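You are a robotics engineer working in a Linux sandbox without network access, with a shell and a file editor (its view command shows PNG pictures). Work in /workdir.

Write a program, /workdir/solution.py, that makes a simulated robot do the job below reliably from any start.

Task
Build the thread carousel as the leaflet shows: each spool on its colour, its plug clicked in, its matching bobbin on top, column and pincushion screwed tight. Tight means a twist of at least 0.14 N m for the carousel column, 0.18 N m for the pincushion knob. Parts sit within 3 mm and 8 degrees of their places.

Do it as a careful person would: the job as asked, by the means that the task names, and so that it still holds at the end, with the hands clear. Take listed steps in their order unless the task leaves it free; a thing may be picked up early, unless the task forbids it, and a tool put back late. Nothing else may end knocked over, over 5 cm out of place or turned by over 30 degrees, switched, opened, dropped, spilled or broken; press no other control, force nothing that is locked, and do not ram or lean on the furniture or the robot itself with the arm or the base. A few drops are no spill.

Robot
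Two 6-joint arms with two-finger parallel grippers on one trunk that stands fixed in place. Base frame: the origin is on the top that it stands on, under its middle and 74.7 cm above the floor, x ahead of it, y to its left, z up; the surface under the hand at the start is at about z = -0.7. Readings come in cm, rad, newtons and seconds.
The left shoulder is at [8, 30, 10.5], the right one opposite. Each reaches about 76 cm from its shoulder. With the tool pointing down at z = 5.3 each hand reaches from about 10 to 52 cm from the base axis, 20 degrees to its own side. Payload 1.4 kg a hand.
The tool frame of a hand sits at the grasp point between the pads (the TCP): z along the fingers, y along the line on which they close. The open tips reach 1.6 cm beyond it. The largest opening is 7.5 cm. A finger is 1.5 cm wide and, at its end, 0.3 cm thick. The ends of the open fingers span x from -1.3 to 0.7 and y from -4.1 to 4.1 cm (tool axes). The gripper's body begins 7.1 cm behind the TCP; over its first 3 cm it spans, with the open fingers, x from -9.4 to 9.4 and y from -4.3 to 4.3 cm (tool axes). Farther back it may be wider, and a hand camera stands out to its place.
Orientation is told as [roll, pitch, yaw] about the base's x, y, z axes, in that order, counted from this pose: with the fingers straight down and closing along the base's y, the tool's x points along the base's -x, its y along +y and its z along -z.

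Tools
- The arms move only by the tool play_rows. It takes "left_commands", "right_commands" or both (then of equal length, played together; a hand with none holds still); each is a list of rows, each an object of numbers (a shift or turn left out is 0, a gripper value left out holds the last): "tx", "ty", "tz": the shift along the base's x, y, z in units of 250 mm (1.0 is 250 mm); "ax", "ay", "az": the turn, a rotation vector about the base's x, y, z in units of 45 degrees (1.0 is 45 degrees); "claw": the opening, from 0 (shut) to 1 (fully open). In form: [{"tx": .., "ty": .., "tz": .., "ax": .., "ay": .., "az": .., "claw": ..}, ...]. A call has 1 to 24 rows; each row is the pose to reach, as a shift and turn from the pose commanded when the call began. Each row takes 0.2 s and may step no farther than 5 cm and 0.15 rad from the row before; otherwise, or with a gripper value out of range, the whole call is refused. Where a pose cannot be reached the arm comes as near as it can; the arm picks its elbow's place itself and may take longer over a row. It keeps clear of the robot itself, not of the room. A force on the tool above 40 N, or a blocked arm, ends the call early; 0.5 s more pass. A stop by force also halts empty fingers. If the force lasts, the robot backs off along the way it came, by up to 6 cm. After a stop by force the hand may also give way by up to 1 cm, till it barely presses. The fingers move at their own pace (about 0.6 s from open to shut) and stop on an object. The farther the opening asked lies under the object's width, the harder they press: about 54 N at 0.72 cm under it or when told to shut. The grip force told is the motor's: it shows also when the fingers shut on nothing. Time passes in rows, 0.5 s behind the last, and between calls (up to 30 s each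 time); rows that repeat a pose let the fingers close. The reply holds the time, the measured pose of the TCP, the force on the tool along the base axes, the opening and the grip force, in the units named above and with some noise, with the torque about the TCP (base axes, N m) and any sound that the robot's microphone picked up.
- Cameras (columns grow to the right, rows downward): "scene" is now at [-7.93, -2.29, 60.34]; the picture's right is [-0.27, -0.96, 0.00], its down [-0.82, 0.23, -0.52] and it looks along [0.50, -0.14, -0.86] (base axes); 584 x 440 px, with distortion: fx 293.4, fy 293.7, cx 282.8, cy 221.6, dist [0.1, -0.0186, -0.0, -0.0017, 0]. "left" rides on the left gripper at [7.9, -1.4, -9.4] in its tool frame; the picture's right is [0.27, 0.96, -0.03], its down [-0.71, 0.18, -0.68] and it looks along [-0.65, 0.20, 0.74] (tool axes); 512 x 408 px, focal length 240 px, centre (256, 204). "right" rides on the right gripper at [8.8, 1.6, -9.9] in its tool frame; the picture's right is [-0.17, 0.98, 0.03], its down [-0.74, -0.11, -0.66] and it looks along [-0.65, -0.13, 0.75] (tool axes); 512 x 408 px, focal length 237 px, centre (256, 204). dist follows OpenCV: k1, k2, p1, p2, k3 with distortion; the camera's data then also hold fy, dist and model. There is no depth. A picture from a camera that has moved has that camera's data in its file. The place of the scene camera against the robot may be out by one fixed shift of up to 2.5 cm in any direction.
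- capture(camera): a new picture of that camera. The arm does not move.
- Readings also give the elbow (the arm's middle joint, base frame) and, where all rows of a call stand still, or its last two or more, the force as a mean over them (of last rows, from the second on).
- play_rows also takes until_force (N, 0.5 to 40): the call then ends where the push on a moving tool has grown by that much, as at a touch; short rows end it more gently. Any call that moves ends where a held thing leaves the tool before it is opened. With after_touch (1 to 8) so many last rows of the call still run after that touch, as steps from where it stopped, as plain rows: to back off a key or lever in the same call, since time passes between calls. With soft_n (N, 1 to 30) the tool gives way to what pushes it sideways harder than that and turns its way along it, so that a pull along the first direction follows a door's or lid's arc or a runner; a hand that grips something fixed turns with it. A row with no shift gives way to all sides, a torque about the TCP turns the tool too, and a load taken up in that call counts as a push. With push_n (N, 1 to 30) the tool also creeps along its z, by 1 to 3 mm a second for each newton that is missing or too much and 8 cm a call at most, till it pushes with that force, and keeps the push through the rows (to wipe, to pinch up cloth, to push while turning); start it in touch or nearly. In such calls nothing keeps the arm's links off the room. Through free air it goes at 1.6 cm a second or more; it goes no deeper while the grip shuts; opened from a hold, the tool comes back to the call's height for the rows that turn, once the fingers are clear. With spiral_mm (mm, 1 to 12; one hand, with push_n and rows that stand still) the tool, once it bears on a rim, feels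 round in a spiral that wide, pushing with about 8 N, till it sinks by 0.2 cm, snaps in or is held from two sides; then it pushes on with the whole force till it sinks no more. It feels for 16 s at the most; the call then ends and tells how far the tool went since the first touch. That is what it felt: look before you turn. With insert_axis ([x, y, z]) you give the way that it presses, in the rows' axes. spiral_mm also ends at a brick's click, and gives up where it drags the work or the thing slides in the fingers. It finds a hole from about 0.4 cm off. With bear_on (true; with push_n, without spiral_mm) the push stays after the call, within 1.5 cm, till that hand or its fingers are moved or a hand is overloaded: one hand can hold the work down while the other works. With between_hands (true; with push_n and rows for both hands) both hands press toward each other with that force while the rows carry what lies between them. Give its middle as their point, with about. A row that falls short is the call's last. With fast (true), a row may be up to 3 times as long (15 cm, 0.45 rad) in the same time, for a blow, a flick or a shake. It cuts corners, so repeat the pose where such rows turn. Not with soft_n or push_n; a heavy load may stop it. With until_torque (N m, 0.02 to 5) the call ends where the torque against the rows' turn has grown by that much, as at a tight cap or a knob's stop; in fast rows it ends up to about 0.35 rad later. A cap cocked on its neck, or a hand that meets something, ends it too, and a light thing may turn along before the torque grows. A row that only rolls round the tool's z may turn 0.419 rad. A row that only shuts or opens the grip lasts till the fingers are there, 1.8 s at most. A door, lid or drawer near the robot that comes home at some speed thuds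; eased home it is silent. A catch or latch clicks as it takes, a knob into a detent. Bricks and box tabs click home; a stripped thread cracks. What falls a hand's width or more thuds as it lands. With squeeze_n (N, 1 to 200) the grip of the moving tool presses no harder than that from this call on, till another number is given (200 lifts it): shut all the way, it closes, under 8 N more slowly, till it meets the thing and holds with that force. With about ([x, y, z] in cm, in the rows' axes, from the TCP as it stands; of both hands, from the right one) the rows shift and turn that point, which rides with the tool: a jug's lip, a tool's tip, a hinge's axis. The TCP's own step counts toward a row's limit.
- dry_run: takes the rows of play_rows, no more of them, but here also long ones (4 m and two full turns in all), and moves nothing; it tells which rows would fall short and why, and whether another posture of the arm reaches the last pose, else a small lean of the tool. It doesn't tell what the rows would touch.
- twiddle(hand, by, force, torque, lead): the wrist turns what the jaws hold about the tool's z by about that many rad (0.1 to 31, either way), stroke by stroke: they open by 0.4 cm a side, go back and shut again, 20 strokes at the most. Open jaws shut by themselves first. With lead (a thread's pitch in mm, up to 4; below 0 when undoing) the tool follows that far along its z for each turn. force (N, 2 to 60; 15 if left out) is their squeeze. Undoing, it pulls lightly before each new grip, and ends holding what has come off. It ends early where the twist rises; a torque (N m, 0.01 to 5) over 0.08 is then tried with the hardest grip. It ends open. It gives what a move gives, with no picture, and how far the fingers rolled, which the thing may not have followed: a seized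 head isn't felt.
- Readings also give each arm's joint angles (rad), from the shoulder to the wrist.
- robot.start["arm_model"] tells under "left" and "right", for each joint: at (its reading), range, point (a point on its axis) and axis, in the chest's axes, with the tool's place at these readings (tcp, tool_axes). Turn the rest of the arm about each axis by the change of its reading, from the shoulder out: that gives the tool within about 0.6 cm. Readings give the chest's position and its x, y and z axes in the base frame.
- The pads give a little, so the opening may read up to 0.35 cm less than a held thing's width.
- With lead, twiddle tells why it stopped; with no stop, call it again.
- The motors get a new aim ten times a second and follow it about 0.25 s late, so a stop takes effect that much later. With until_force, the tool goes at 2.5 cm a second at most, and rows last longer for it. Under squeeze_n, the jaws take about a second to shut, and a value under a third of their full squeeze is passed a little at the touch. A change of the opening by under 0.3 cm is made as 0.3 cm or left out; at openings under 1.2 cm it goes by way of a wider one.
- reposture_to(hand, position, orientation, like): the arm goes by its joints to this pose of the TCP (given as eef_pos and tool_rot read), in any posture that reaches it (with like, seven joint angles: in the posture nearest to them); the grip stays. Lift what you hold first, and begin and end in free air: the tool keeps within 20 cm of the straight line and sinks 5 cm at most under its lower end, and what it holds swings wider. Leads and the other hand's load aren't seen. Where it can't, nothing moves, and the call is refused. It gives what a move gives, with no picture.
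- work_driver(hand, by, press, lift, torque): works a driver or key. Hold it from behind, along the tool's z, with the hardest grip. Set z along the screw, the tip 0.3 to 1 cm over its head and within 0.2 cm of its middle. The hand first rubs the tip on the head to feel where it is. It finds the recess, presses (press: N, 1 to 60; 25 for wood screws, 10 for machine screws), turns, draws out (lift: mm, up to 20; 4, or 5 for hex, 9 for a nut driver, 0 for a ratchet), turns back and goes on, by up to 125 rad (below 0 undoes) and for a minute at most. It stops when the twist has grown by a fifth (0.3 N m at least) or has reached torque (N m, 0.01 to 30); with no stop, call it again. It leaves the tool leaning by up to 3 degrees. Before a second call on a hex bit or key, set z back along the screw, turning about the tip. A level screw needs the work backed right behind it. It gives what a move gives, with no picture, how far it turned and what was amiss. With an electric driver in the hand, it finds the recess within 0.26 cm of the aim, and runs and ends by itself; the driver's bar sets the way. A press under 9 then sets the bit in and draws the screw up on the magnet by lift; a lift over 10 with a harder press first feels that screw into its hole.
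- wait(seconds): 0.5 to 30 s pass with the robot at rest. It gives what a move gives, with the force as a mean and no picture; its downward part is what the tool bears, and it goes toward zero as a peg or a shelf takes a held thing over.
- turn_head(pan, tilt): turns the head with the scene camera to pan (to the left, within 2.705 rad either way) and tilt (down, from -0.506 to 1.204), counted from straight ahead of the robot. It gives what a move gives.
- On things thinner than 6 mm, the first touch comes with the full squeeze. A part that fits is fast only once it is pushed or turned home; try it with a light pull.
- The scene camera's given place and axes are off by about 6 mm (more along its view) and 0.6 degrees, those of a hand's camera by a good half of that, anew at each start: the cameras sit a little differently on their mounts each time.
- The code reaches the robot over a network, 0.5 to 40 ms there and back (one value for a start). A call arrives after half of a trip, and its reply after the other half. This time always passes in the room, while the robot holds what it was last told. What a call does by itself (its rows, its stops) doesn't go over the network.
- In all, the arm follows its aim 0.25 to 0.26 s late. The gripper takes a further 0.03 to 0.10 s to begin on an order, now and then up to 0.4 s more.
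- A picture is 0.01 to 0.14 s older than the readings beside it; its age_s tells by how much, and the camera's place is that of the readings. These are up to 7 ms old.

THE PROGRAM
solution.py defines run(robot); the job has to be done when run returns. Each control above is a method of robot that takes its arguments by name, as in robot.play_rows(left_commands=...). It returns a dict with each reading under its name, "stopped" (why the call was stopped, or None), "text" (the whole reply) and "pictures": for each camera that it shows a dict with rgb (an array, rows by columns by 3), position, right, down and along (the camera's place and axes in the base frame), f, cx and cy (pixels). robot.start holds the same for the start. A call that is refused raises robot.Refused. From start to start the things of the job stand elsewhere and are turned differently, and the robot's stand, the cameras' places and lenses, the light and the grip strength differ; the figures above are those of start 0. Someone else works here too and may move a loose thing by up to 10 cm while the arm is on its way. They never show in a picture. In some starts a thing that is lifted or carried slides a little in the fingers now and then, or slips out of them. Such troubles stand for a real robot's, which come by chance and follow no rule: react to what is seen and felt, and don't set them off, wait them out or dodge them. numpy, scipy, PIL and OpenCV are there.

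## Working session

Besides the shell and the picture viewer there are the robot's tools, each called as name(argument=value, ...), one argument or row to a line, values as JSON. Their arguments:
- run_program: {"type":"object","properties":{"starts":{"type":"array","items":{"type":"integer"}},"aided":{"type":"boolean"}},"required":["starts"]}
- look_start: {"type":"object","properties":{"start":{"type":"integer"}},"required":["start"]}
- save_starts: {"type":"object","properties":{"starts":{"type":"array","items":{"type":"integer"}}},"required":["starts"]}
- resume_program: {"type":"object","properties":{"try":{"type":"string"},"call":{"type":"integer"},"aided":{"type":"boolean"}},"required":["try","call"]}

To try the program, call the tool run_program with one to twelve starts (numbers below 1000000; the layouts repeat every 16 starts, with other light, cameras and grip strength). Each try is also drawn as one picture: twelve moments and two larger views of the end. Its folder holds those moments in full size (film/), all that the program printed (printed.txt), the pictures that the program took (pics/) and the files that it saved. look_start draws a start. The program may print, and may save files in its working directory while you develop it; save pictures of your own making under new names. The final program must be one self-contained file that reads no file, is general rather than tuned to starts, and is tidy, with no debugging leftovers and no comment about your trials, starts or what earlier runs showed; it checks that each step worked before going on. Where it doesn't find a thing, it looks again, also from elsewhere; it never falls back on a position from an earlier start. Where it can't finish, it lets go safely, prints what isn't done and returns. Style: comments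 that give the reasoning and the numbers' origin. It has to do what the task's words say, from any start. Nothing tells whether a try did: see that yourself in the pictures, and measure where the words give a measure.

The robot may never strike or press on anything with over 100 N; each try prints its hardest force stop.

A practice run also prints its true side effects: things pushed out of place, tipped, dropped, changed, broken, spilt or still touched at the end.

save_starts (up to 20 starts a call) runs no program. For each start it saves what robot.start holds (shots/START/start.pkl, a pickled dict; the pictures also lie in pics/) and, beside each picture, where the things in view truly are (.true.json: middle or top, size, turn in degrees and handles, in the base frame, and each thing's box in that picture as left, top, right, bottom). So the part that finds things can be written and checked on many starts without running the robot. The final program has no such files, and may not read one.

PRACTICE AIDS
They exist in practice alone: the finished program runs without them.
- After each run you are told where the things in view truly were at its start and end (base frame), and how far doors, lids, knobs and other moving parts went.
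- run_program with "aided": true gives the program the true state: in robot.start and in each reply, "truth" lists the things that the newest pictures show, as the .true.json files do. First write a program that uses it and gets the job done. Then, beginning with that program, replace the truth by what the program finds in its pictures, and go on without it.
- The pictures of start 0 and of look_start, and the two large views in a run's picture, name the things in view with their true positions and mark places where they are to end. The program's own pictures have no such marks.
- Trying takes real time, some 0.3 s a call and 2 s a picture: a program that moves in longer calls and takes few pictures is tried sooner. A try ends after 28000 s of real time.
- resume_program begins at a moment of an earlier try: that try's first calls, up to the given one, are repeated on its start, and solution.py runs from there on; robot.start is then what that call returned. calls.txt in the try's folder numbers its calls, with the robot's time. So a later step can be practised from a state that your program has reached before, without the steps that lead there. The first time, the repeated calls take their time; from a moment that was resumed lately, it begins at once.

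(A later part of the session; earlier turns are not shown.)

run_program(
  starts=[95,99,91,104,94,89,97,100,101,102,106,114],
  aided=true,
)

```text
start 95: the program ran to its end; ended at 1324 s after 831 calls; force stops 0; side effects: none; picture: runs/037_start95/film.png
truly, at the start (base frame, cm): carousel base middle [27.7, 15.6, 2.0], turned 153.0 degrees; red silk spool middle [8.9, -3.3, 2.0], turned 102.0 degrees; red silk bobbin middle [44.1, 9.4, 0.4], turned 173.0 degrees; yellow silk spool middle [42.3, 33.7, 2.0], turned -61.0 degrees; yellow silk bobbin middle [46.0, 24.0, 0.4], turned -139.0 degrees; green silk spool middle [41.0, 48.2, 2.0], turned -32.0 degrees; green silk bobbin middle [54.3, 13.4, 0.4], turned -169.0 degrees; blue silk spool middle [47.8, 16.2, 2.0], turned 81.0 degrees; blue silk bobbin middle [61.1, 34.6, 0.4], turned 110.0 degrees; quilting thimble middle [36.7, 3.1, 0.9], turned 143.0 degrees; brass dish middle [45.3, -14.1, 0.5], turned -146.0 degrees; bobbin plug middle [32.0, -3.0, 0.6], turned -15.0 degrees; bobbin plug middle [44.8, -34.7, 0.6], turned -159.0 degrees; bobbin plug middle [48.8, -29.9, 0.6], turned -115.0 degrees; bobbin plug middle [24.2, -4.3, 0.6], turned 116.0 degrees; carousel column middle [23.9, -28.5, 1.3], turned -27.0 degrees
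truly, at the end (base frame, cm): carousel base middle [27.6, 15.6, 2.0], turned 153.0 degrees; red silk spool middle [23.6, 19.6, 4.0], turned 131.0 degrees; red silk bobbin middle [23.6, 19.6, 7.9], turned 128.0 degrees; yellow silk spool middle [22.7, 13.1, 4.0], turned 179.0 degrees; yellow silk bobbin middle [22.7, 13.1, 7.9], turned 176.0 degrees; green silk spool middle [28.5, 10.1, 4.0], turned -121.0 degrees; green silk bobbin middle [28.6, 10.1, 7.9], turned 146.0 degrees; blue silk spool middle [33.2, 14.7, 4.0], turned 111.0 degrees; blue silk bobbin middle [33.2, 14.7, 7.9], turned 125.0 degrees; quilting thimble middle [30.2, 20.6, 2.9], turned 113.0 degrees; brass dish middle [27.6, 15.6, 11.3], turned -26.0 degrees; bobbin plug middle [22.7, 13.1, 6.7], turned 171.0 degrees; bobbin plug middle [23.6, 19.6, 6.7], turned 98.0 degrees; bobbin plug middle [28.5, 10.1, 6.7], turned -138.0 degrees; bobbin plug middle [33.2, 14.7, 6.7], turned -67.0 degrees; carousel column middle [27.6, 15.6, 6.9], turned -71.0 degrees
Setback: the column slipped out of the fingers.
The carousel is built.
real 1568 in calls 1389 cpu 99 calls 831

start 99: the program ran to its end; ended at 1409 s after 831 calls; force stops 0; side effects: none; picture: runs/037_start99/film.png
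truly, at the start (base frame, cm): carousel base middle [34.8, 1.0, 1.9], turned -100.0 degrees; red silk spool middle [40.1, 13.0, 2.0], turned 145.0 degrees; red silk bobbin middle [39.7, 28.0, 0.3], turned -157.0 degrees; yellow silk spool middle [35.7, 33.9, 2.0], turned -101.0 degrees; yellow silk bobbin middle [57.4, 24.1, 0.3], turned 153.0 degrees; green silk spool middle [33.1, 15.3, 2.0], turned 161.0 degrees; green silk bobbin middle [45.6, 21.7, 0.3], turned -158.0 degrees; blue silk spool middle [30.2, 36.2, 2.0], turned 152.0 degrees; blue silk bobbin middle [26.3, 18.0, 0.3], turned 136.0 degrees; quilting thimble middle [22.0, -5.2, 0.8], turned -128.0 degrees; brass dish middle [42.7, -35.7, 0.4], turned 148.0 degrees; bobbin plug middle [47.0, -27.7, 0.6], turned -53.0 degrees; bobbin plug middle [23.3, 13.0, 0.6], turned 109.0 degrees; bobbin plug middle [45.9, -8.8, 0.6], turned -148.0 degrees; bobbin plug middle [10.9, -19.6, 0.6], turned -148.0 degrees; carousel column middle [19.7, -15.2, 1.3], turned -88.0 degrees
truly, at the end (base frame, cm): carousel base middle [34.8, 1.0, 1.9], turned -100.0 degrees; red silk spool middle [32.2, -3.9, 4.0], turned 83.0 degrees; red silk bobbin middle [32.2, -3.9, 7.8], turned 113.0 degrees; yellow silk spool middle [38.6, -3.0, 4.0], turned -116.0 degrees; yellow silk bobbin middle [38.6, -3.0, 7.8], turned 108.0 degrees; green silk spool middle [39.8, 3.5, 4.0], turned 154.0 degrees; green silk bobbin middle [39.9, 3.4, 7.8], turned 141.0 degrees; blue silk spool middle [33.9, 6.5, 4.0], turned 48.0 degrees; blue silk bobbin middle [33.9, 6.4, 7.8], turned 91.0 degrees; quilting thimble middle [29.3, 2.0, 2.8], turned 157.0 degrees; brass dish middle [34.8, 1.1, 11.2], turned -152.0 degrees; bobbin plug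 middle [39.8, 3.5, 6.7], turned 50.0 degrees; bobbin plug middle [33.9, 6.5, 6.7], turned 56.0 degrees; bobbin plug middle [38.6, -3.0, 6.7], turned -90.0 degrees; bobbin plug middle [32.2, -3.9, 6.7], turned 166.0 degrees; carousel column middle [34.8, 1.0, 6.9], turned 155.0 degrees
The carousel is built.
real 1820 in calls 1637 cpu 106 calls 831

start 91: the program ran to its end; ended at 1340 s after 798 calls; force stops 0; side effects: none; picture: runs/037_start91/film.png
truly, at the start (base frame, cm): carousel base middle [24.0, -8.5, 1.6], turned -108.0 degrees; red silk spool middle [8.5, 7.9, 1.6], turned -86.0 degrees; red silk bobbin middle [39.6, 24.2, 0.0], turned 66.0 degrees; yellow silk spool middle [40.3, -1.2, 1.6], turned 82.0 degrees; yellow silk bobbin middle [30.1, 14.9, 0.0], turned -64.0 degrees; green silk spool middle [43.6, -12.6, 1.6], turned 73.0 degrees; green silk bobbin middle [41.5, 8.8, 0.0], turned 117.0 degrees; blue silk spool middle [67.8, -34.1, 1.6], turned 2.0 degrees; blue silk bobbin middle [21.5, 6.3, 0.0], turned -9.0 degrees; quilting thimble middle [29.0, -30.6, 0.5], turned -12.0 degrees; brass dish middle [49.8, -38.4, 0.1], turned -98.0 degrees; bobbin plug middle [26.2, -52.7, 0.2], turned 177.0 degrees; bobbin plug middle [39.4, -25.7, 0.2], turned 46.0 degrees; bobbin plug middle [17.5, -27.5, 0.2], turned 157.0 degrees; bobbin plug middle [46.7, -46.2, 0.2], turned 85.0 degrees; carousel column middle [48.4, -32.1, 0.9], turned -148.0 degrees
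truly, at the end (base frame, cm): carousel base middle [24.0, -8.6, 1.6], turned -108.0 degrees; red silk spool middle [20.7, -13.1, 3.6], turned -162.0 degrees; red silk bobbin middle [20.7, -13.1, 7.5], turned -9.0 degrees; yellow silk spool middle [27.3, -13.1, 3.6], turned 157.0 degrees; yellow silk bobbin middle [27.3, -13.1, 7.5], turned -50.0 degrees; green silk spool middle [29.3, -6.9, 3.6], turned 42.0 degrees; green silk bobbin middle [29.3, -6.9, 7.5], turned 87.0 degrees; blue silk spool middle [24.0, -3.0, 3.6], turned 62.0 degrees; blue silk bobbin middle [23.9, -3.0, 7.5], turned 6.0 degrees; quilting thimble middle [18.6, -6.8, 2.5], turned 78.0 degrees; brass dish middle [24.0, -8.6, 10.9], turned 22.0 degrees; bobbin plug middle [20.7, -13.1, 6.4], turned -76.0 degrees; bobbin plug middle [24.0, -3.0, 6.3], turned 44.0 degrees; bobbin plug middle [29.3, -6.9, 6.3], turned 43.0 degrees; bobbin plug middle [27.3, -13.1, 6.3], turned -60.0 degrees; carousel column middle [24.0, -8.6, 6.5], turned -69.0 degrees
Setback: the blue spool is not where it was.
The carousel is built.
real 1651 in calls 1430 cpu 123 calls 798

start 104: the program ran to its end; ended at 1474 s after 886 calls; force stops 0; side effects: none; picture: runs/037_start104/film.png
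truly, at the start (base frame, cm): carousel base middle [40.1, -13.5, 2.0], turned -70.0 degrees; red silk spool middle [35.3, 7.0, 2.1], turned -26.0 degrees; red silk bobbin middle [45.8, 13.6, 0.4], turned -114.0 degrees; yellow silk spool middle [33.6, 13.4, 2.1], turned 74.0 degrees; yellow silk bobbin middle [34.4, -3.0, 0.4], turned -26.0 degrees; green silk spool middle [46.7, 7.5, 2.1], turned 86.0 degrees; green silk bobbin middle [35.4, 27.4, 0.4], turned 116.0 degrees; blue silk spool middle [20.6, 21.1, 2.1], turned 180.0 degrees; blue silk bobbin middle [14.4, 8.2, 0.4], turned 114.0 degrees; quilting thimble middle [23.3, -19.4, 0.9], turned -60.0 degrees; brass dish middle [39.1, -43.5, 0.5], turned 108.0 degrees; bobbin plug middle [34.6, -29.1, 0.7], turned -144.0 degrees; bobbin plug middle [59.5, -36.2, 0.7], turned 26.0 degrees; bobbin plug middle [27.9, -25.5, 0.7], turned -66.0 degrees; bobbin plug middle [19.7, -27.8, 0.7], turned 138.0 degrees; carousel column middle [55.1, -25.6, 1.4], turned 40.0 degrees
truly, at the end (base frame, cm): carousel base middle [40.0, -13.5, 2.0], turned -71.0 degrees; red silk spool middle [40.2, -19.1, 4.1], turned -28.0 degrees; red silk bobbin middle [40.2, -19.0, 7.9], turned -99.0 degrees; yellow silk spool middle [45.4, -15.1, 4.1], turned -10.0 degrees; yellow silk bobbin middle [45.4, -15.1, 7.9], turned -94.0 degrees; green silk spool middle [43.2, -8.9, 4.1], turned 13.0 degrees; green silk bobbin middle [43.2, -8.9, 7.9], turned 86.0 degrees; blue silk spool middle [36.7, -9.0, 4.1], turned -148.0 degrees; blue silk bobbin middle [36.8, -9.0, 7.9], turned 68.0 degrees; quilting thimble middle [34.8, -15.4, 2.9], turned -120.0 degrees; brass dish middle [40.0, -13.5, 11.3], turned 138.0 degrees; bobbin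 plug middle [43.2, -8.9, 6.8], turned 129.0 degrees; bobbin plug middle [45.4, -15.1, 6.8], turned -76.0 degrees; bobbin plug middle [36.7, -9.0, 6.8], turned 160.0 degrees; bobbin plug middle [40.2, -19.1, 6.8], turned -147.0 degrees; carousel column middle [40.0, -13.5, 7.0], turned 127.0 degrees
The carousel is built.
real 1833 in calls 1633 cpu 105 calls 886

start 94: the program ran to its end; ended at 1416 s after 850 calls; force stops 0; side effects: none; picture: runs/037_start94/film.png
truly, at the start (base frame, cm): carousel base middle [38.4, 1.5, 1.3], turned -115.0 degrees; red silk spool middle [25.7, 10.1, 1.4], turned -177.0 degrees; red silk bobbin middle [44.8, 28.3, -0.3], turned 132.0 degrees; yellow silk spool middle [41.2, 20.0, 1.4], turned 153.0 degrees; yellow silk bobbin middle [34.1, 13.2, -0.3], turned -3.0 degrees; green silk spool middle [57.4, 29.3, 1.4], turned 1.0 degrees; green silk bobbin middle [50.0, -4.0, -0.3], turned 94.0 degrees; blue silk spool middle [52.0, 8.6, 1.4], turned 12.0 degrees; blue silk bobbin middle [46.2, 11.9, -0.3], turned -83.0 degrees; quilting thimble middle [20.2, 5.2, 0.2], turned 18.0 degrees; brass dish middle [52.1, -32.8, -0.2], turned -26.0 degrees; bobbin plug middle [17.8, -20.1, 0.0], turned -73.0 degrees; bobbin plug middle [27.4, -16.9, 0.0], turned -61.0 degrees; bobbin plug middle [23.1, -30.4, 0.0], turned -126.0 degrees; bobbin plug middle [12.9, 2.6, 0.0], turned 100.0 degrees; carousel column middle [40.3, -31.2, 0.7], turned 109.0 degrees
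truly, at the end (base frame, cm): carousel base middle [38.4, 1.5, 1.3], turned -116.0 degrees; red silk spool middle [34.5, -2.5, 3.4], turned 156.0 degrees; red silk bobbin middle [34.6, -2.5, 7.2], turned 116.0 degrees; yellow silk spool middle [41.0, -3.5, 3.4], turned 123.0 degrees; yellow silk bobbin middle [41.0, -3.4, 7.2], turned 11.0 degrees; green silk spool middle [43.9, 2.4, 3.4], turned -42.0 degrees; green silk bobbin middle [43.9, 2.4, 7.2], turned 109.0 degrees; blue silk spool middle [39.2, 7.0, 3.4], turned -49.0 degrees; blue silk bobbin middle [39.2, 7.0, 7.2], turned -38.0 degrees; quilting thimble middle [33.4, 4.0, 2.2], turned 63.0 degrees; brass dish middle [38.4, 1.6, 10.6], turned -26.0 degrees; bobbin plug middle [41.0, -3.5, 6.1], turned -79.0 degrees; bobbin plug middle [39.2, 7.0, 6.1], turned 73.0 degrees; bobbin plug middle [34.5, -2.5, 6.1], turned 146.0 degrees; bobbin plug middle [43.9, 2.4, 6.1], turned 73.0 degrees; carousel column middle [38.4, 1.5, 6.3], turned -71.0 degrees
Setback: the red spool has been moved.
The carousel is built.
real 1819 in calls 1646 cpu 94 calls 850

start 89: the program ran to its end; ended at 1495 s after 870 calls; force stops 0; side effects: none; picture: runs/037_start89/film.png
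truly, at the start (base frame, cm): carousel base middle [41.8, 6.7, 1.5], turned -172.0 degrees; red silk spool middle [18.3, 25.0, 1.6], turned -35.0 degrees; red silk bobbin middle [41.8, 26.1, -0.1], turned 135.0 degrees; yellow silk spool middle [23.2, 0.7, 1.6], turned 162.0 degrees; yellow silk bobbin middle [35.6, 51.7, -0.1], turned 137.0 degrees; green silk spool middle [38.5, 22.7, 1.6], turned -90.0 degrees; green silk bobbin middle [27.3, 31.3, -0.1], turned 157.0 degrees; blue silk spool middle [54.5, 26.9, 1.6], turned 93.0 degrees; blue silk bobbin middle [37.0, 43.8, -0.1], turned 108.0 degrees; quilting thimble middle [31.2, -6.7, 0.4], turned -135.0 degrees; brass dish middle [49.6, -27.0, 0.0], turned -127.0 degrees; bobbin plug middle [22.5, 15.7, 0.2], turned -174.0 degrees; bobbin plug middle [52.1, 11.7, 0.2], turned 112.0 degrees; bobbin plug middle [19.2, 6.1, 0.2], turned 71.0 degrees; bobbin plug middle [26.6, -26.0, 0.2], turned -71.0 degrees; carousel column middle [18.2, -20.3, 0.9], turned 145.0 degrees
truly, at the end (base frame, cm): carousel base middle [41.7, 6.7, 1.5], turned -172.0 degrees; red silk spool middle [36.3, 7.7, 3.6], turned 175.0 degrees; red silk bobbin middle [36.3, 7.7, 7.4], turned 76.0 degrees; yellow silk spool middle [39.1, 1.7, 3.6], turned 162.0 degrees; yellow silk bobbin middle [39.1, 1.7, 7.4], turned 62.0 degrees; green silk spool middle [45.6, 2.8, 3.6], turned -134.0 degrees; green silk bobbin middle [45.6, 2.8, 7.4], turned 111.0 degrees; blue silk spool middle [46.7, 9.2, 3.6], turned 137.0 degrees; blue silk bobbin middle [46.7, 9.2, 7.4], turned 18.0 degrees; quilting thimble middle [41.0, 12.2, 2.4], turned -150.0 degrees; brass dish middle [41.8, 6.8, 10.8], turned -96.0 degrees; bobbin plug middle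 [45.6, 2.8, 6.3], turned -86.0 degrees; bobbin plug middle [39.1, 1.7, 6.3], turned -139.0 degrees; bobbin plug middle [46.7, 9.2, 6.3], turned 78.0 degrees; bobbin plug middle [36.3, 7.7, 6.3], turned -145.0 degrees; carousel column middle [41.7, 6.7, 6.5], turned 67.0 degrees
The carousel is built.
real 1856 in calls 1673 cpu 103 calls 870

start 97: the program ran to its end; ended at 1388 s after 820 calls; force stops 0; side effects: none; picture: runs/037_start97/film.png
truly, at the start (base frame, cm): carousel base middle [20.8, 0.5, 1.7], turned 94.0 degrees; red silk spool middle [25.8, -24.0, 1.7], turned 80.0 degrees; red silk bobbin middle [46.5, 24.8, 0.1], turned 88.0 degrees; yellow silk spool middle [46.4, 0.3, 1.7], turned 123.0 degrees; yellow silk bobbin middle [31.4, 19.0, 0.1], turned 93.0 degrees; green silk spool middle [36.5, 17.2, 1.7], turned 38.0 degrees; green silk bobbin middle [45.4, 30.6, 0.1], turned 168.0 degrees; blue silk spool middle [26.6, 24.4, 1.7], turned -141.0 degrees; blue silk bobbin middle [35.0, 24.8, 0.1], turned -129.0 degrees; quilting thimble middle [37.2, -7.1, 0.6], turned 171.0 degrees; brass dish middle [14.1, -16.3, 0.2], turned 80.0 degrees; bobbin plug middle [33.0, -40.4, 0.3], turned -43.0 degrees; bobbin plug middle [48.1, -15.6, 0.3], turned -164.0 degrees; bobbin plug middle [45.2, -10.8, 0.3], turned -121.0 degrees; bobbin plug middle [46.7, -36.4, 0.3], turned -59.0 degrees; carousel column middle [43.8, -27.5, 1.0], turned -146.0 degrees
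truly, at the end (base frame, cm): carousel base middle [20.8, 0.5, 1.7], turned 94.0 degrees; red silk spool middle [22.2, 5.9, 3.7], turned 139.0 degrees; red silk bobbin middle [22.2, 5.9, 7.6], turned 28.0 degrees; yellow silk spool middle [16.1, 3.4, 3.7], turned 118.0 degrees; yellow silk bobbin middle [16.1, 3.4, 7.6], turned 78.0 degrees; green silk spool middle [16.5, -3.1, 3.7], turned -52.0 degrees; green silk bobbin middle [16.5, -3.1, 7.6], turned 63.0 degrees; blue silk spool middle [22.9, -4.8, 3.7], turned 175.0 degrees; blue silk bobbin middle [22.9, -4.8, 7.6], turned -175.0 degrees; quilting thimble middle [26.3, 0.8, 2.6], turned 66.0 degrees; brass dish middle [20.9, 0.5, 11.0], turned 140.0 degrees; bobbin plug middle [22.2, 5.9, 6.4], turned 63.0 degrees; bobbin plug middle [16.1, 3.4, 6.5], turned -140.0 degrees; bobbin plug middle [16.5, -3.1, 6.5], turned -60.0 degrees; carousel column middle [20.8, 0.5, 6.7], turned -50.0 degrees; pincushion knob middle [20.8, 0.5, 13.1], turned 104.0 degrees
The carousel is built.
real 1649 in calls 1464 cpu 99 calls 820

start 100: the program ran to its end; ended at 1255 s after 775 calls; force stops 0; side effects: none; picture: runs/037_start100/film.png
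truly, at the start (base frame, cm): carousel base middle [31.1, -4.9, 2.0], turned -109.0 degrees; red silk spool middle [14.9, 9.1, 2.0], turned -36.0 degrees; red silk bobbin middle [38.0, 33.3, 0.3], turned 157.0 degrees; yellow silk spool middle [29.7, 33.6, 2.0], turned 16.0 degrees; yellow silk bobbin middle [27.1, -16.6, 0.3], turned -14.0 degrees; green silk spool middle [15.4, -27.9, 2.0], turned -28.0 degrees; green silk bobbin middle [27.2, 8.3, 0.3], turned -10.0 degrees; blue silk spool middle [34.4, 13.5, 2.0], turned 153.0 degrees; blue silk bobbin middle [54.2, 25.2, 0.3], turned -83.0 degrees; quilting thimble middle [44.4, -35.2, 0.8], turned -168.0 degrees; brass dish middle [18.7, -15.6, 0.5], turned 18.0 degrees; bobbin plug middle [47.3, -28.6, 0.6], turned 24.0 degrees; bobbin plug middle [39.2, -19.6, 0.6], turned -158.0 degrees; bobbin plug middle [23.0, -28.8, 0.6], turned -52.0 degrees; bobbin plug middle [19.1, 2.2, 0.6], turned 172.0 degrees; carousel column middle [44.9, -6.4, 1.3], turned 131.0 degrees
truly, at the end (base frame, cm): carousel base middle [31.1, -4.9, 2.0], turned -110.0 degrees; red silk spool middle [27.7, -9.4, 4.0], turned -50.0 degrees; red silk bobbin middle [27.7, -9.4, 7.8], turned 113.0 degrees; yellow silk spool middle [34.3, -9.6, 4.0], turned -45.0 degrees; yellow silk bobbin middle [34.3, -9.5, 7.8], turned -59.0 degrees; green silk spool middle [36.5, -3.3, 4.0], turned -29.0 degrees; green silk bobbin middle [36.4, -3.3, 7.8], turned -101.0 degrees; blue silk spool middle [31.3, 0.7, 4.0], turned 79.0 degrees; blue silk bobbin middle [31.4, 0.7, 7.9], turned -172.0 degrees; quilting thimble middle [25.9, -3.0, 2.8], turned 87.0 degrees; brass dish middle [31.2, -4.9, 11.3], turned -42.0 degrees; bobbin plug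 middle [34.3, -9.6, 6.7], turned -86.0 degrees; bobbin plug middle [36.5, -3.3, 6.7], turned 67.0 degrees; bobbin plug middle [27.7, -9.4, 6.7], turned 139.0 degrees; bobbin plug middle [31.3, 0.7, 6.8], turned 173.0 degrees; carousel column middle [31.1, -4.9, 6.9], turned -63.0 degrees
The carousel is built.
real 1567 in calls 1397 cpu 86 calls 775

start 101: the program ran to its end; ended at 105 s after 95 calls; force stops 0; side effects: none; picture: runs/037_start101/film.png
truly, at the start (base frame, cm): carousel base middle [35.2, -3.8, 1.3], turned -83.0 degrees; red silk bobbin middle [22.0, 0.1, -0.3], turned 127.0 degrees; yellow silk spool middle [49.9, -15.0, 1.4], turned 157.0 degrees; yellow silk bobbin middle [48.0, 3.0, -0.3], turned 167.0 degrees; green silk spool middle [19.3, 22.3, 1.4], turned 89.0 degrees; green silk bobbin middle [17.1, 25.9, -0.3], turned 81.0 degrees; blue silk spool middle [36.8, 18.4, 1.4], turned -7.0 degrees; blue silk bobbin middle [32.0, 7.7, -0.3], turned 37.0 degrees; quilting thimble middle [40.2, -34.0, 0.2], turned 128.0 degrees; brass dish middle [58.4, -36.2, -0.2], turned -117.0 degrees; bobbin plug middle [31.9, -18.4, -0.1], turned 46.0 degrees; bobbin plug middle [40.4, -27.8, -0.1], turned -128.0 degrees; bobbin plug middle [46.4, -22.0, -0.1], turned -11.0 degrees; bobbin plug middle [15.5, -24.6, -0.1], turned 82.0 degrees; carousel column middle [11.7, -3.6, 0.6], turned 169.0 degrees; pincushion knob middle [41.7, 25.9, 1.6], turned 155.0 degrees
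truly, at the end (base frame, cm): carousel base middle [35.2, -3.8, 1.3], turned -83.0 degrees; red silk spool middle [25.4, -46.3, 1.4], turned -177.0 degrees; red silk bobbin middle [22.0, 0.1, -0.3], turned 127.0 degrees; yellow silk spool middle [49.9, -15.0, 1.4], turned 157.0 degrees; yellow silk bobbin middle [48.0, 3.0, -0.3], turned 167.0 degrees; green silk spool middle [19.3, 22.3, 1.4], turned 89.0 degrees; green silk bobbin middle [17.1, 25.9, -0.3], turned 81.0 degrees; blue silk spool middle [36.8, 18.4, 1.4], turned -7.0 degrees; blue silk bobbin middle [32.0, 7.7, -0.3], turned 37.0 degrees; quilting thimble middle [40.2, -34.0, 0.2], turned 128.0 degrees; brass dish middle [58.4, -36.2, -0.2], turned -117.0 degrees; bobbin plug middle [31.9, -18.4, -0.1], turned 46.0 degrees; bobbin plug middle [40.4, -27.8, -0.1], turned -128.0 degrees; bobbin plug middle [46.4, -22.0, -0.1], turned -11.0 degrees; bobbin plug middle [15.5, -24.6, -0.1], turned 82.0 degrees; carousel column middle [2.8, -8.5, 0.7], turned -110.0 degrees
Setback: the column has been moved.
Setback: neither hand can carry the column.
Setback: neither hand can carry the column.
Setback: neither hand can carry the column.
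Setback: neither hand can carry the column.
Setback: neither hand can carry the column.
Setback: neither hand can carry the column.
Setback: neither hand can carry the column.
Setback: neither hand can carry the column.
Setback: neither hand can carry the column.
Setback: neither hand can carry the column.
Stopped: neither hand can carry the column.
Not done: column, red spool, yellow spool, green spool, blue spool, red plug, yellow plug, green plug, blue plug, red bobbin, yellow bobbin, green bobbin, blue bobbin, thimble, dish, knob.
real 170 in calls 62 cpu 29 calls 95

start 102: the program ran to its end; ended at 1561 s after 982 calls; force stops 0; side effects: none; picture: runs/037_start102/film.png
truly, at the start (base frame, cm): carousel base middle [36.7, 15.2, 2.1], turned -107.0 degrees; red silk bobbin middle [26.1, 28.8, 0.5], turned 95.0 degrees; yellow silk spool middle [48.3, 8.1, 2.1], turned 29.0 degrees; yellow silk bobbin middle [45.7, 37.7, 0.5], turned 52.0 degrees; green silk bobbin middle [16.0, 20.4, 0.5], turned -160.0 degrees; blue silk spool middle [47.4, -2.8, 2.1], turned -119.0 degrees; blue silk bobbin middle [48.4, 27.2, 0.5], turned 103.0 degrees; quilting thimble middle [30.3, -3.2, 1.0], turned -21.0 degrees; brass dish middle [38.4, -32.3, 0.6], turned -21.0 degrees; bobbin plug middle [45.8, -14.4, 0.7], turned 129.0 degrees; bobbin plug middle [42.4, -21.5, 0.7], turned -122.0 degrees; bobbin plug middle [34.6, 1.5, 0.7], turned 176.0 degrees; bobbin plug middle [24.0, 1.5, 0.7], turned -154.0 degrees; carousel column middle [15.7, -4.9, 1.4], turned -54.0 degrees; pincushion knob middle [32.8, 44.8, 2.3], turned -146.0 degrees; plug block middle [36.7, -11.6, 0.9], turned -97.0 degrees
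truly, at the end (base frame, cm): carousel base middle [36.7, 15.2, 2.1], turned -107.0 degrees; red silk spool middle [33.5, 10.7, 4.1], turned 52.0 degrees; red silk bobbin middle [33.5, 10.7, 8.0], turned 50.0 degrees; yellow silk spool middle [40.1, 10.7, 4.1], turned 13.0 degrees; yellow silk bobbin middle [40.1, 10.7, 8.0], turned -9.0 degrees; green silk spool middle [42.0, 17.0, 4.1], turned -88.0 degrees; green silk bobbin middle [42.0, 17.0, 8.0], turned -176.0 degrees; blue silk spool middle [36.7, 20.8, 4.1], turned -163.0 degrees; blue silk bobbin middle [36.7, 20.8, 8.0], turned 118.0 degrees; quilting thimble middle [31.4, 16.9, 3.0], turned 8.0 degrees; brass dish middle [36.7, 15.2, 11.4], turned 59.0 degrees; bobbin plug middle [36.7, 20.8, 6.9], turned 48.0 degrees; bobbin plug middle [33.5, 10.7, 6.9], turned -157.0 degrees; bobbin plug middle [42.0, 17.0, 6.8], turned 89.0 degrees; bobbin plug middle [40.1, 10.7, 6.8], turned -145.0 degrees; carousel column middle [36.7, 15.2, 7.1], turned -57.0 degrees
Setback: the plug is not where it was.
Setback: the plug gets no nearer to its place.
Setback: the dish slipped out of the fingers.
The carousel is built.
real 1779 in calls 1577 cpu 128 calls 982

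start 106: the program ran to its end; ended at 1337 s after 802 calls; force stops 0; side effects: none; picture: runs/037_start106/film.png
truly, at the start (base frame, cm): carousel base middle [18.8, -1.0, 1.8], turned 0.0 degrees; red silk spool middle [45.0, 28.1, 1.9], turned 163.0 degrees; red silk bobbin middle [39.6, 22.2, 0.2], turned -151.0 degrees; yellow silk spool middle [37.4, 29.6, 1.9], turned -110.0 degrees; yellow silk bobbin middle [50.5, 22.7, 0.2], turned 177.0 degrees; green silk spool middle [32.5, 42.1, 1.9], turned -120.0 degrees; green silk bobbin middle [38.8, 10.2, 0.2], turned 156.0 degrees; blue silk spool middle [22.9, -28.1, 1.9], turned 105.0 degrees; blue silk bobbin middle [44.2, 13.3, 0.2], turned 154.0 degrees; quilting thimble middle [55.7, -32.1, 0.7], turned 64.0 degrees; brass dish middle [40.9, -31.8, 0.3], turned -36.0 degrees; bobbin plug middle [50.5, -11.0, 0.5], turned -45.0 degrees; bobbin plug middle [32.7, -9.6, 0.5], turned 122.0 degrees; bobbin plug middle [15.4, -20.8, 0.5], turned -151.0 degrees; bobbin plug middle [19.5, -35.2, 0.5], turned -139.0 degrees; carousel column middle [38.0, -1.6, 1.2], turned 163.0 degrees
truly, at the end (base frame, cm): carousel base middle [18.8, -1.0, 1.8], turned 0.0 degrees; red silk spool middle [24.1, -2.8, 3.9], turned 179.0 degrees; red silk bobbin middle [24.1, -2.8, 7.7], turned 164.0 degrees; yellow silk spool middle [22.2, 3.4, 3.9], turned 145.0 degrees; yellow silk bobbin middle [22.2, 3.4, 7.7], turned 146.0 degrees; green silk spool middle [15.6, 3.5, 3.9], turned 165.0 degrees; green silk bobbin middle [15.6, 3.5, 7.7], turned 158.0 degrees; blue silk spool middle [13.5, -2.8, 3.9], turned 164.0 degrees; blue silk bobbin middle [13.5, -2.8, 7.7], turned 109.0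 degrees; quilting thimble middle [18.8, -6.6, 2.7], turned 153.0 degrees; brass dish middle [18.8, -1.1, 11.1], turned 24.0 degrees; bobbin plug middle [15.6, 3.5, 6.6], turned 89.0 degrees; bobbin plug middle [13.5, -2.8, 6.6], turned -44.0 degrees; bobbin plug middle [22.2, 3.4, 6.6], turned 62.0 degrees; bobbin plug middle [24.1, -2.8, 6.6], turned -74.0 degrees; carousel column middle [18.8, -1.0, 6.8], turned -44.0 degrees
The carousel is built.
real 1627 in calls 1417 cpu 104 calls 802

start 114: the program ran to its end; ended at 1407 s after 875 calls; force stops 0; side effects: none; picture: runs/037_start114/film.png
truly, at the start (base frame, cm): carousel base middle [42.2, 18.3, 1.8], turned -107.0 degrees; red silk spool middle [24.4, 29.1, 1.8], turned 133.0 degrees; red silk bobbin middle [44.7, 40.4, 0.2], turned -110.0 degrees; yellow silk spool middle [43.5, -22.1, 1.8], turned 33.0 degrees; yellow silk bobbin middle [16.1, 27.4, 0.2], turned 119.0 degrees; green silk bobbin middle [17.8, 21.3, 0.2], turned 47.0 degrees; blue silk spool middle [38.7, 43.7, 1.8], turned -31.0 degrees; blue silk bobbin middle [37.3, 39.1, 0.2], turned 7.0 degrees; quilting thimble middle [28.9, 22.4, 0.7], turned -126.0 degrees; brass dish middle [47.2, 1.1, 0.3], turned -147.0 degrees; bobbin plug middle [15.3, -4.7, 0.4], turned 157.0 degrees; bobbin plug middle [25.5, -1.2, 0.4], turned -129.0 degrees; bobbin plug middle [52.8, -9.0, 0.4], turned -56.0 degrees; bobbin plug middle [29.7, -4.1, 0.4], turned -175.0 degrees; carousel column middle [15.8, 12.2, 1.1], turned -54.0 degrees; pincushion knob middle [45.9, 31.3, 2.0], turned 150.0 degrees
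truly, at the end (base frame, cm): carousel base middle [42.1, 18.3, 1.8], turned -108.0 degrees; red silk spool middle [38.8, 13.8, 3.8], turned 13.0 degrees; red silk bobbin middle [38.9, 13.8, 7.7], turned -140.0 degrees; yellow silk spool middle [45.4, 13.8, 3.8], turned 123.0 degrees; yellow silk bobbin middle [45.5, 13.8, 7.7], turned -46.0 degrees; green silk spool middle [47.5, 20.1, 3.8], turned -54.0 degrees; blue silk spool middle [42.2, 23.9, 3.8], turned -31.0 degrees; blue silk bobbin middle [42.2, 24.0, 7.7], turned -8.0 degrees; quilting thimble middle [36.8, 20.1, 2.7], turned -127.0 degrees; brass dish middle [42.1, 18.4, 11.1], turned -132.0 degrees; bobbin plug middle [45.4, 13.8, 6.5], turned -112.0 degrees; bobbin plug middle [42.2, 23.9, 6.6], turned 128.0 degrees; bobbin plug middle [38.8, 13.8, 6.5], turned -146.0 degrees; carousel column middle [42.1, 18.3, 6.7], turned -108.0 degrees; pincushion knob middle [42.1, 18.3, 13.2], turned 96.0 degrees; plug block middle [38.2, -5.2, 0.6], turned -69.0 degrees
Setback: the column is not where it was.
Setback: the column slipped out of the fingers.
The carousel is built.
real 1830 in calls 1633 cpu 105 calls 875
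```

```bash
cd /workdir && dev/s 037 | cut -c1-150
```

```text
== 037_start100
265 align .0 [.24 -.38 2.43] [.01 -.02 1.] [.17 -.04 -.28] @red plug
292 plan plug 4.20 right .52 .78 -110.0 .0 [43.84 -28.02 .94] 
332 align .0 [.21 -.07 2.62] [-.04 -.01 1.] [-.06 .1 -.27] @yellow plug
334 align .0 [-.02 .06 .02] [-. . 1.] [.02 .04 -.27] @yellow plug
605 follow dish .89 [-.01 .01 .] 180.0 True 
767 height green bobbin .0 -.0 
770 height thimble .0 -.0 
== 037_start101
59 REVIEW column [-8.24 -5.92 -.] 
59 SETBACK the column has been moved 
63 plan column inf None 
63 SETBACK neither hand can carry the column 
66 plan column inf None 
66 SETBACK neither hand can carry the column 
69 plan column inf None 
69 SETBACK neither hand can carry the column 
72 plan column inf None 
72 SETBACK neither hand can carry the column 
75 plan column inf None 
75 SETBACK neither hand can carry the column 
78 plan column inf None 
78 SETBACK neither hand can carry the column 
81 plan column inf None 
81 SETBACK neither hand can carry the column 
84 plan column inf None 
84 SETBACK neither hand can carry the column 
87 plan column inf None 
87 SETBACK neither hand can carry the column 
90 plan column inf None 
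90 SETBACK neither hand can carry the column 
93 plan column inf None 
93 SETBACK neither hand can carry the column 
== 037_start102
67 align .0 [.03 .02 -.01] [. . 1.] [.03 -.06 .24] @column
277 align .0 [.15 .06 2.51] [-.01 .04 1.] [-.02 -.07 -.26] @red plug
279 align .0 [-. -.04 -.01] [. -.01 1.] [.01 .02 -.24] @red plug
306 follow plug .02 [-.63 -.55 -.] 3.35 True 
306 SETBACK the plug is not where it was 
316 follow plug .72 [-.01 -.1 .] 176.21 True 
316 plan plug 5.74 left .97 .44 -110.0 .0 [17.56 4.21 .94] 
333 SLID plug .44 .56 [-.11 -.02 -.12] [.12 26.56 .34] 1.64 
341 follow plug .60 [-.46 -.35 -.09] 173.79 True 
341 plan plug 5.54 left .41 .55 90.0 .0 [23.8 9.96 .94] 
364 plan plug 5.51 left .65 .45 -90.0 .0 [17.68 7.21 .94] 
390 follow plug .70 [-.03 -.33 -.09] 177.92 True 
390 plan plug 5.57 left .49 .52 80.0 .0 [26.67 6.84 .94] 
397 follow plug .40 [.08 -.01 -.] 3.62 True 
404 grip plug .37 .47 [-.03 -.01 -.02] [-.24 -1.8 -1.41] 1.61 
413 follow plug .62 [.2 -.16 -.09] 179.9 True 
413 plan plug 5.42 left .51 .45 -110.0 .0 [17.68 7.21 .94] 
436 plan plug 5.33 left .42 .42 -100.0 .0 [17.68 7.21 .94] 
454 SETBACK the plug gets no nearer to its place 
460 height yellow spool .0 -.0 
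463 height blue spool .0 .0 
510 plan plug 5.18 right .47 .66 70.0 .0 [26.43 .85 .94] 
583 SEEK plug 1 [50.8 -25.73 .85] [-.81 -.58 -.1] [47.65 -17.45 .85] 
586 plan plug 4.71 right .46 .53 80.0 .0 [29.43 .72 .94] 
618 follow plug .39 [-.49 .1 -.] .91 True 
628 align .0 [-.07 -.33 2.8] [-.03 . 1.] [.02 -.04 -.35] @blue plug
630 align .0 [.16 -.01 .02] [-.04 .03 1.] [-.08 -.02 -.36] @blue plug
632 align .0 [.08 -.03 .08] [-.03 .02 1.] [-.18 .07 -.33] @blue plug
650 push 27 .4 [-.2, .3, 21.2] [-.01 -. -.65] [] 
651 push 32 .4 [-.2, -1.1, 23.9] [-.15 .09 -1.1] ['snap'] 
813 reply play_rows stopped in row 5 (left hand): the held thing left the tool; the commanded pose is now the measured one {'stopped i @dish
813 SETBACK the dish slipped out of the fingers 
823 SEEK dish 1 [25.98 1.62 .7] [-. -. -1.] [30.44 4.16 .7] 
826 follow dish .82 [-.04 -. .] 180.0 True 
975 height yellow bobbin .0 .0 
== 037_start104
294 settle 2 [-.15 -.03 -.36] [-2.7, 4.0, -2.2] 
313 plan plug 5.62 right .56 .57 -90.0 .0 [8.12 -10.47 .94] 
340 plan plug 4.33 right 1.72 2.60 -60.0 .0 None 
384 plan plug 4.37 right 1.46 .73 86.53 .01 [13.34 -2.55 .94] 
430 align .0 [.15 .39 2.88] [-.01 .03 1.] [.05 .09 -.23] @yellow plug
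636 settle 1 [.13 .05 .36] [4.4, -4.1, 1.9] 
642 settle 2 [.24 -.02 -.64] [1.3, -1.0, -.6] 
731 SLID knob .76 .74 [-.1 -. -.08] [.14 1.49 -.05] 4.09 
877 height yellow bobbin .0 .0 
880 height blue bobbin .0 .0 
== 037_start106
296 follow plug .34 [-.03 .02 -.] .72 True 
304 align .0 [.49 -.73 2.68] [-.02 .01 1.] [-.09 .06 -.33] @red plug
306 align .0 [.07 -.06 .01] [.01 .01 1.] [-.08 .06 -.26] @red plug
330 plan plug 4.21 right .96 1.19 100.0 .0 [40.64 .87 .94] 
398 plan plug 4.18 right .82 .63 -120.0 .0 [40.64 .87 .94] 
469 follow plug .87 [.08 -.01 -.] 179.16 True 
469 plan plug 4.32 right .44 .43 90.0 .0 [34.69 .17 .94] 
794 height yellow bobbin .0 -.0 
== 037_start114
52 follow column .06 [.07 -.92 -.] .13 True 
52 SETBACK the column is not where it was 
59 SEEK column 1 [9.57 15.71 1.53] [.96 -.28 -.02] [16.42 11.51 1.53] 
80 reply play_rows stopped in row 6 (left hand): the held thing left the tool; the commanded pose is now the measured one {'stopped i @column
80 SETBACK the column slipped out of the fingers 
90 SEEK column 1 [12.3 14.08 1.53] [.97 -.24 -.02] [14.79 14.38 1.53] 
367 plan plug 4.60 right .48 .59 90.0 .0 [28.26 -6.36 .94] 
439 plan plug 8.12 right .46 .45 80.0 .0 [24.78 5.51 .94] 
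463 plan plug 6.97 left 1.72 5.24 -60.0 .0 None 
471 follow plug .40 [-.01 -.04 -.] .86 True 
482 grip plug .74 .73 [.06 -. .04] [.68 5.96 -.89] 1.68 
558 align .0 [-.08 .02 -.12] [.01 -. 1.] [-.02 .04 -.23] @blue plug
738 lower 0 [.24 .05 1.06] .9 [-2.7, .1, 2.2] @knob
742 align -.17 [.14 -.09 .07] [. -. 1.] @knob
866 height yellow bobbin .0 -.0 
869 height blue bobbin .0 .0 
== 037_start89
271 follow plug .89 [-.13 .18 -.] 176.90 True 
334 push 27 .42 [-.7, .3, 22.4] [-.44 .05 -.83] ['snap'] 
342 plan plug 4.76 left 1.74 .42 80.0 .0 [15.32 -3.48 .94] 
446 align .0 [.03 .26 3.] [-.01 .01 1.] [-.1 .14 -.25] @green plug
514 align .0 [.03 -.4 3.12] [-.05 -.04 1.] [-.12 -.07 -.27] @blue plug
529 settle 1 [.19 .04 .45] [5.7, -1.3, 2.3] 
559 SLID red bobbin .48 .60 [.32 -.01 .09] [1.77 19.85 -1.14] 1.94 
559 align .0 [-.53 -.06 -.24] [.34 -.05 .94] [.22 -.01 .23] @red bobbin
562 align .0 [.08 .14 -.02] [-.04 -. 1.] [.13 .09 .37] @red bobbin
564 SLID red bobbin .39 .62 [-.36 .01 .] [-.83 -18.81 .32] 1.94 
641 lower 0 [.3 -.15 1.29] .85 [-1.7, 1.1, 2.9] @blue bobbin
644 align -.17 [.09 -.16 -.21] [. -. 1.] [-.02 .01 -.03] @blue bobbin
734 lower 0 [.19 -.04 1.07] .9 [3.1, -2.6, 4.3] @knob
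737 align -.17 [.03 -.1 .06] [.02 -.01 1.] @knob
864 height green bobbin .0 -.0 
== 037_start91
185 SLID yellow spool .61 .78 [-.1 -. -.06] [-.22 .08 .08] 3.18 
214 plan blue spool 4.74 right 2.60 1.98 -50.0 .0 [40.87 -15.6 2.25] 
217 follow blue spool .11 [.72 -.63 .] .0 False 
217 SETBACK the blue spool is not where it was 
226 SEEK blue spool 1 [63.47 -43.76 2.25] [-. -. 1.] [63.48 -43.77 2.25] 
226 plan blue spool 4.93 right 2.91 1.97 -50.0 .0 [13.06 3.15 2.25] 
230 follow blue spool .77 [.29 .41 .] .01 False 
230 unanchored [-.17 -.03 .09] 
357 align .0 [.16 .12 2.6] [-.04 . 1.] [-.09 .16 -.25] @yellow plug
359 align .0 [.11 -.09 .09] [-. . 1.] [-.11 .18 -.24] @yellow plug
361 align .0 [-.01 -.06 .04] [. . 1.] [-.1 .16 -.29] @yellow plug
784 height green bobbin .0 .0 
787 height blue bobbin .0 .0 
== 037_start94
155 REVIEW red spool [-7.96 .06 -.] 
155 SETBACK the red spool has been moved 
258 align .0 [-.12 .05 -.04] [.01 -.02 1.] [-.04 .26 .09] @blue spool
447 follow plug .89 [-.12 .01 -.] 179.39 True 
565 settle 1 [.12 -.06 .49] [5.5, 1.5, .2] 
683 lower 0 [.24 -.01 1.16] .9 [.1, .1, 1.7] @knob
686 align -.17 [.05 -.15 .01] [.01 -.01 1.] @knob
689 lower 0 [.14 -.06 1.11] .9 [-1.4, 1.2, 1.2] @knob
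692 align -.18 [. .17 -.06] [. . 1.] @knob
820 settle 1 [-.03 -.16 .38] [3.2, -3.6, 2.8] 
821 settle 2 [-.01 .05 -.49] [-3.1, 2.9, -3.1] 
837 height yellow bobbin .0 .0 
843 height blue bobbin .0 .0 
== 037_start95
67 reply play_rows stopped in row 7 (right hand): the held thing left the tool; the commanded pose is now the measured one {'stopped  @column
67 SETBACK the column slipped out of the fingers 
87 SEEK column 1 [27.09 -21.48 1.53] [1. .06 -.02] [26.34 -15.84 1.53] 
380 plan plug 4.12 right 1.35 2.77 60.0 .0 None 
469 align .0 [.02 .05 2.31] [.02 .03 1.] [.14 -. -.26] @green plug
471 align .0 [-.12 .02 .] [.03 -. 1.] [.17 .05 -.25] @green plug
473 align .0 [-.03 -.04 -.01] [.01 -. 1.] [.23 .03 -.24] @green plug
499 plan plug 4.56 left .69 .53 90.0 .0 [24.84 4.52 .94] 
532 follow plug .39 [.02 .01 -.] .3 True 
825 height blue bobbin .0 -.0 
== 037_start97
334 plan plug 6.24 right .63 .63 80.0 .0 [25.29 -25.5 .94] 
360 plan plug 4.87 right .87 4.00 -65.0 .0 None 
412 plan plug 4.23 right .48 .78 -100.0 .0 [44.65 -38.7 .94] 
451 align .0 [.49 -.14 2.4] [-.01 . 1.] [-.08 .05 -.25] @green plug
503 follow plug .85 [-.03 .53 -.09] 4.06 True 
811 height blue bobbin .0 .0 
== 037_start99
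240 plan plug 4.73 right 2.18 .58 116.44 .01 [30.09 -36.18 .94] 
263 grip plug .38 .27 [.02 -.01 .01] [.68 -4.92 -1.22] 1.63 
308 push 27 .41 [-.9, -.4, 22.1] [-.14 -.35 -.63] [] 
309 push 32 .41 [-3.5, -2.1, 24.1] [-.31 -.62 -1.14] ['snap'] 
318 plan plug 7.03 right 1.74 .52 90.0 .0 [13.13 -8.67 .94] 
343 plan plug 5.04 right .93 4.11 -65.0 .0 None 
378 push 27 .38 [-1.6, -1.7, 23.8] [-.1 -.28 -.61] [] 
379 push 32 .38 [-.7, -2.3, 27.1] [-.25 -.31 -.85] [] 
380 push 37 .38 [.4, .5, 32.0] [-.36 -.59 -1.31] ['snap'] 
528 settle 1 [.21 -.08 .53] [4.2, .0, .3] 
667 lower 0 [.16 .11 1.07] .9 [1.0, 1.4, 1.9] @knob
670 align -.17 [.06 .13 .07] [-. -. 1.] @knob
811 height red bobbin .0 .0 
818 height green bobbin .0 .0 
823 height blue bobbin .0 .0 
826 height knob .0 .0 
```

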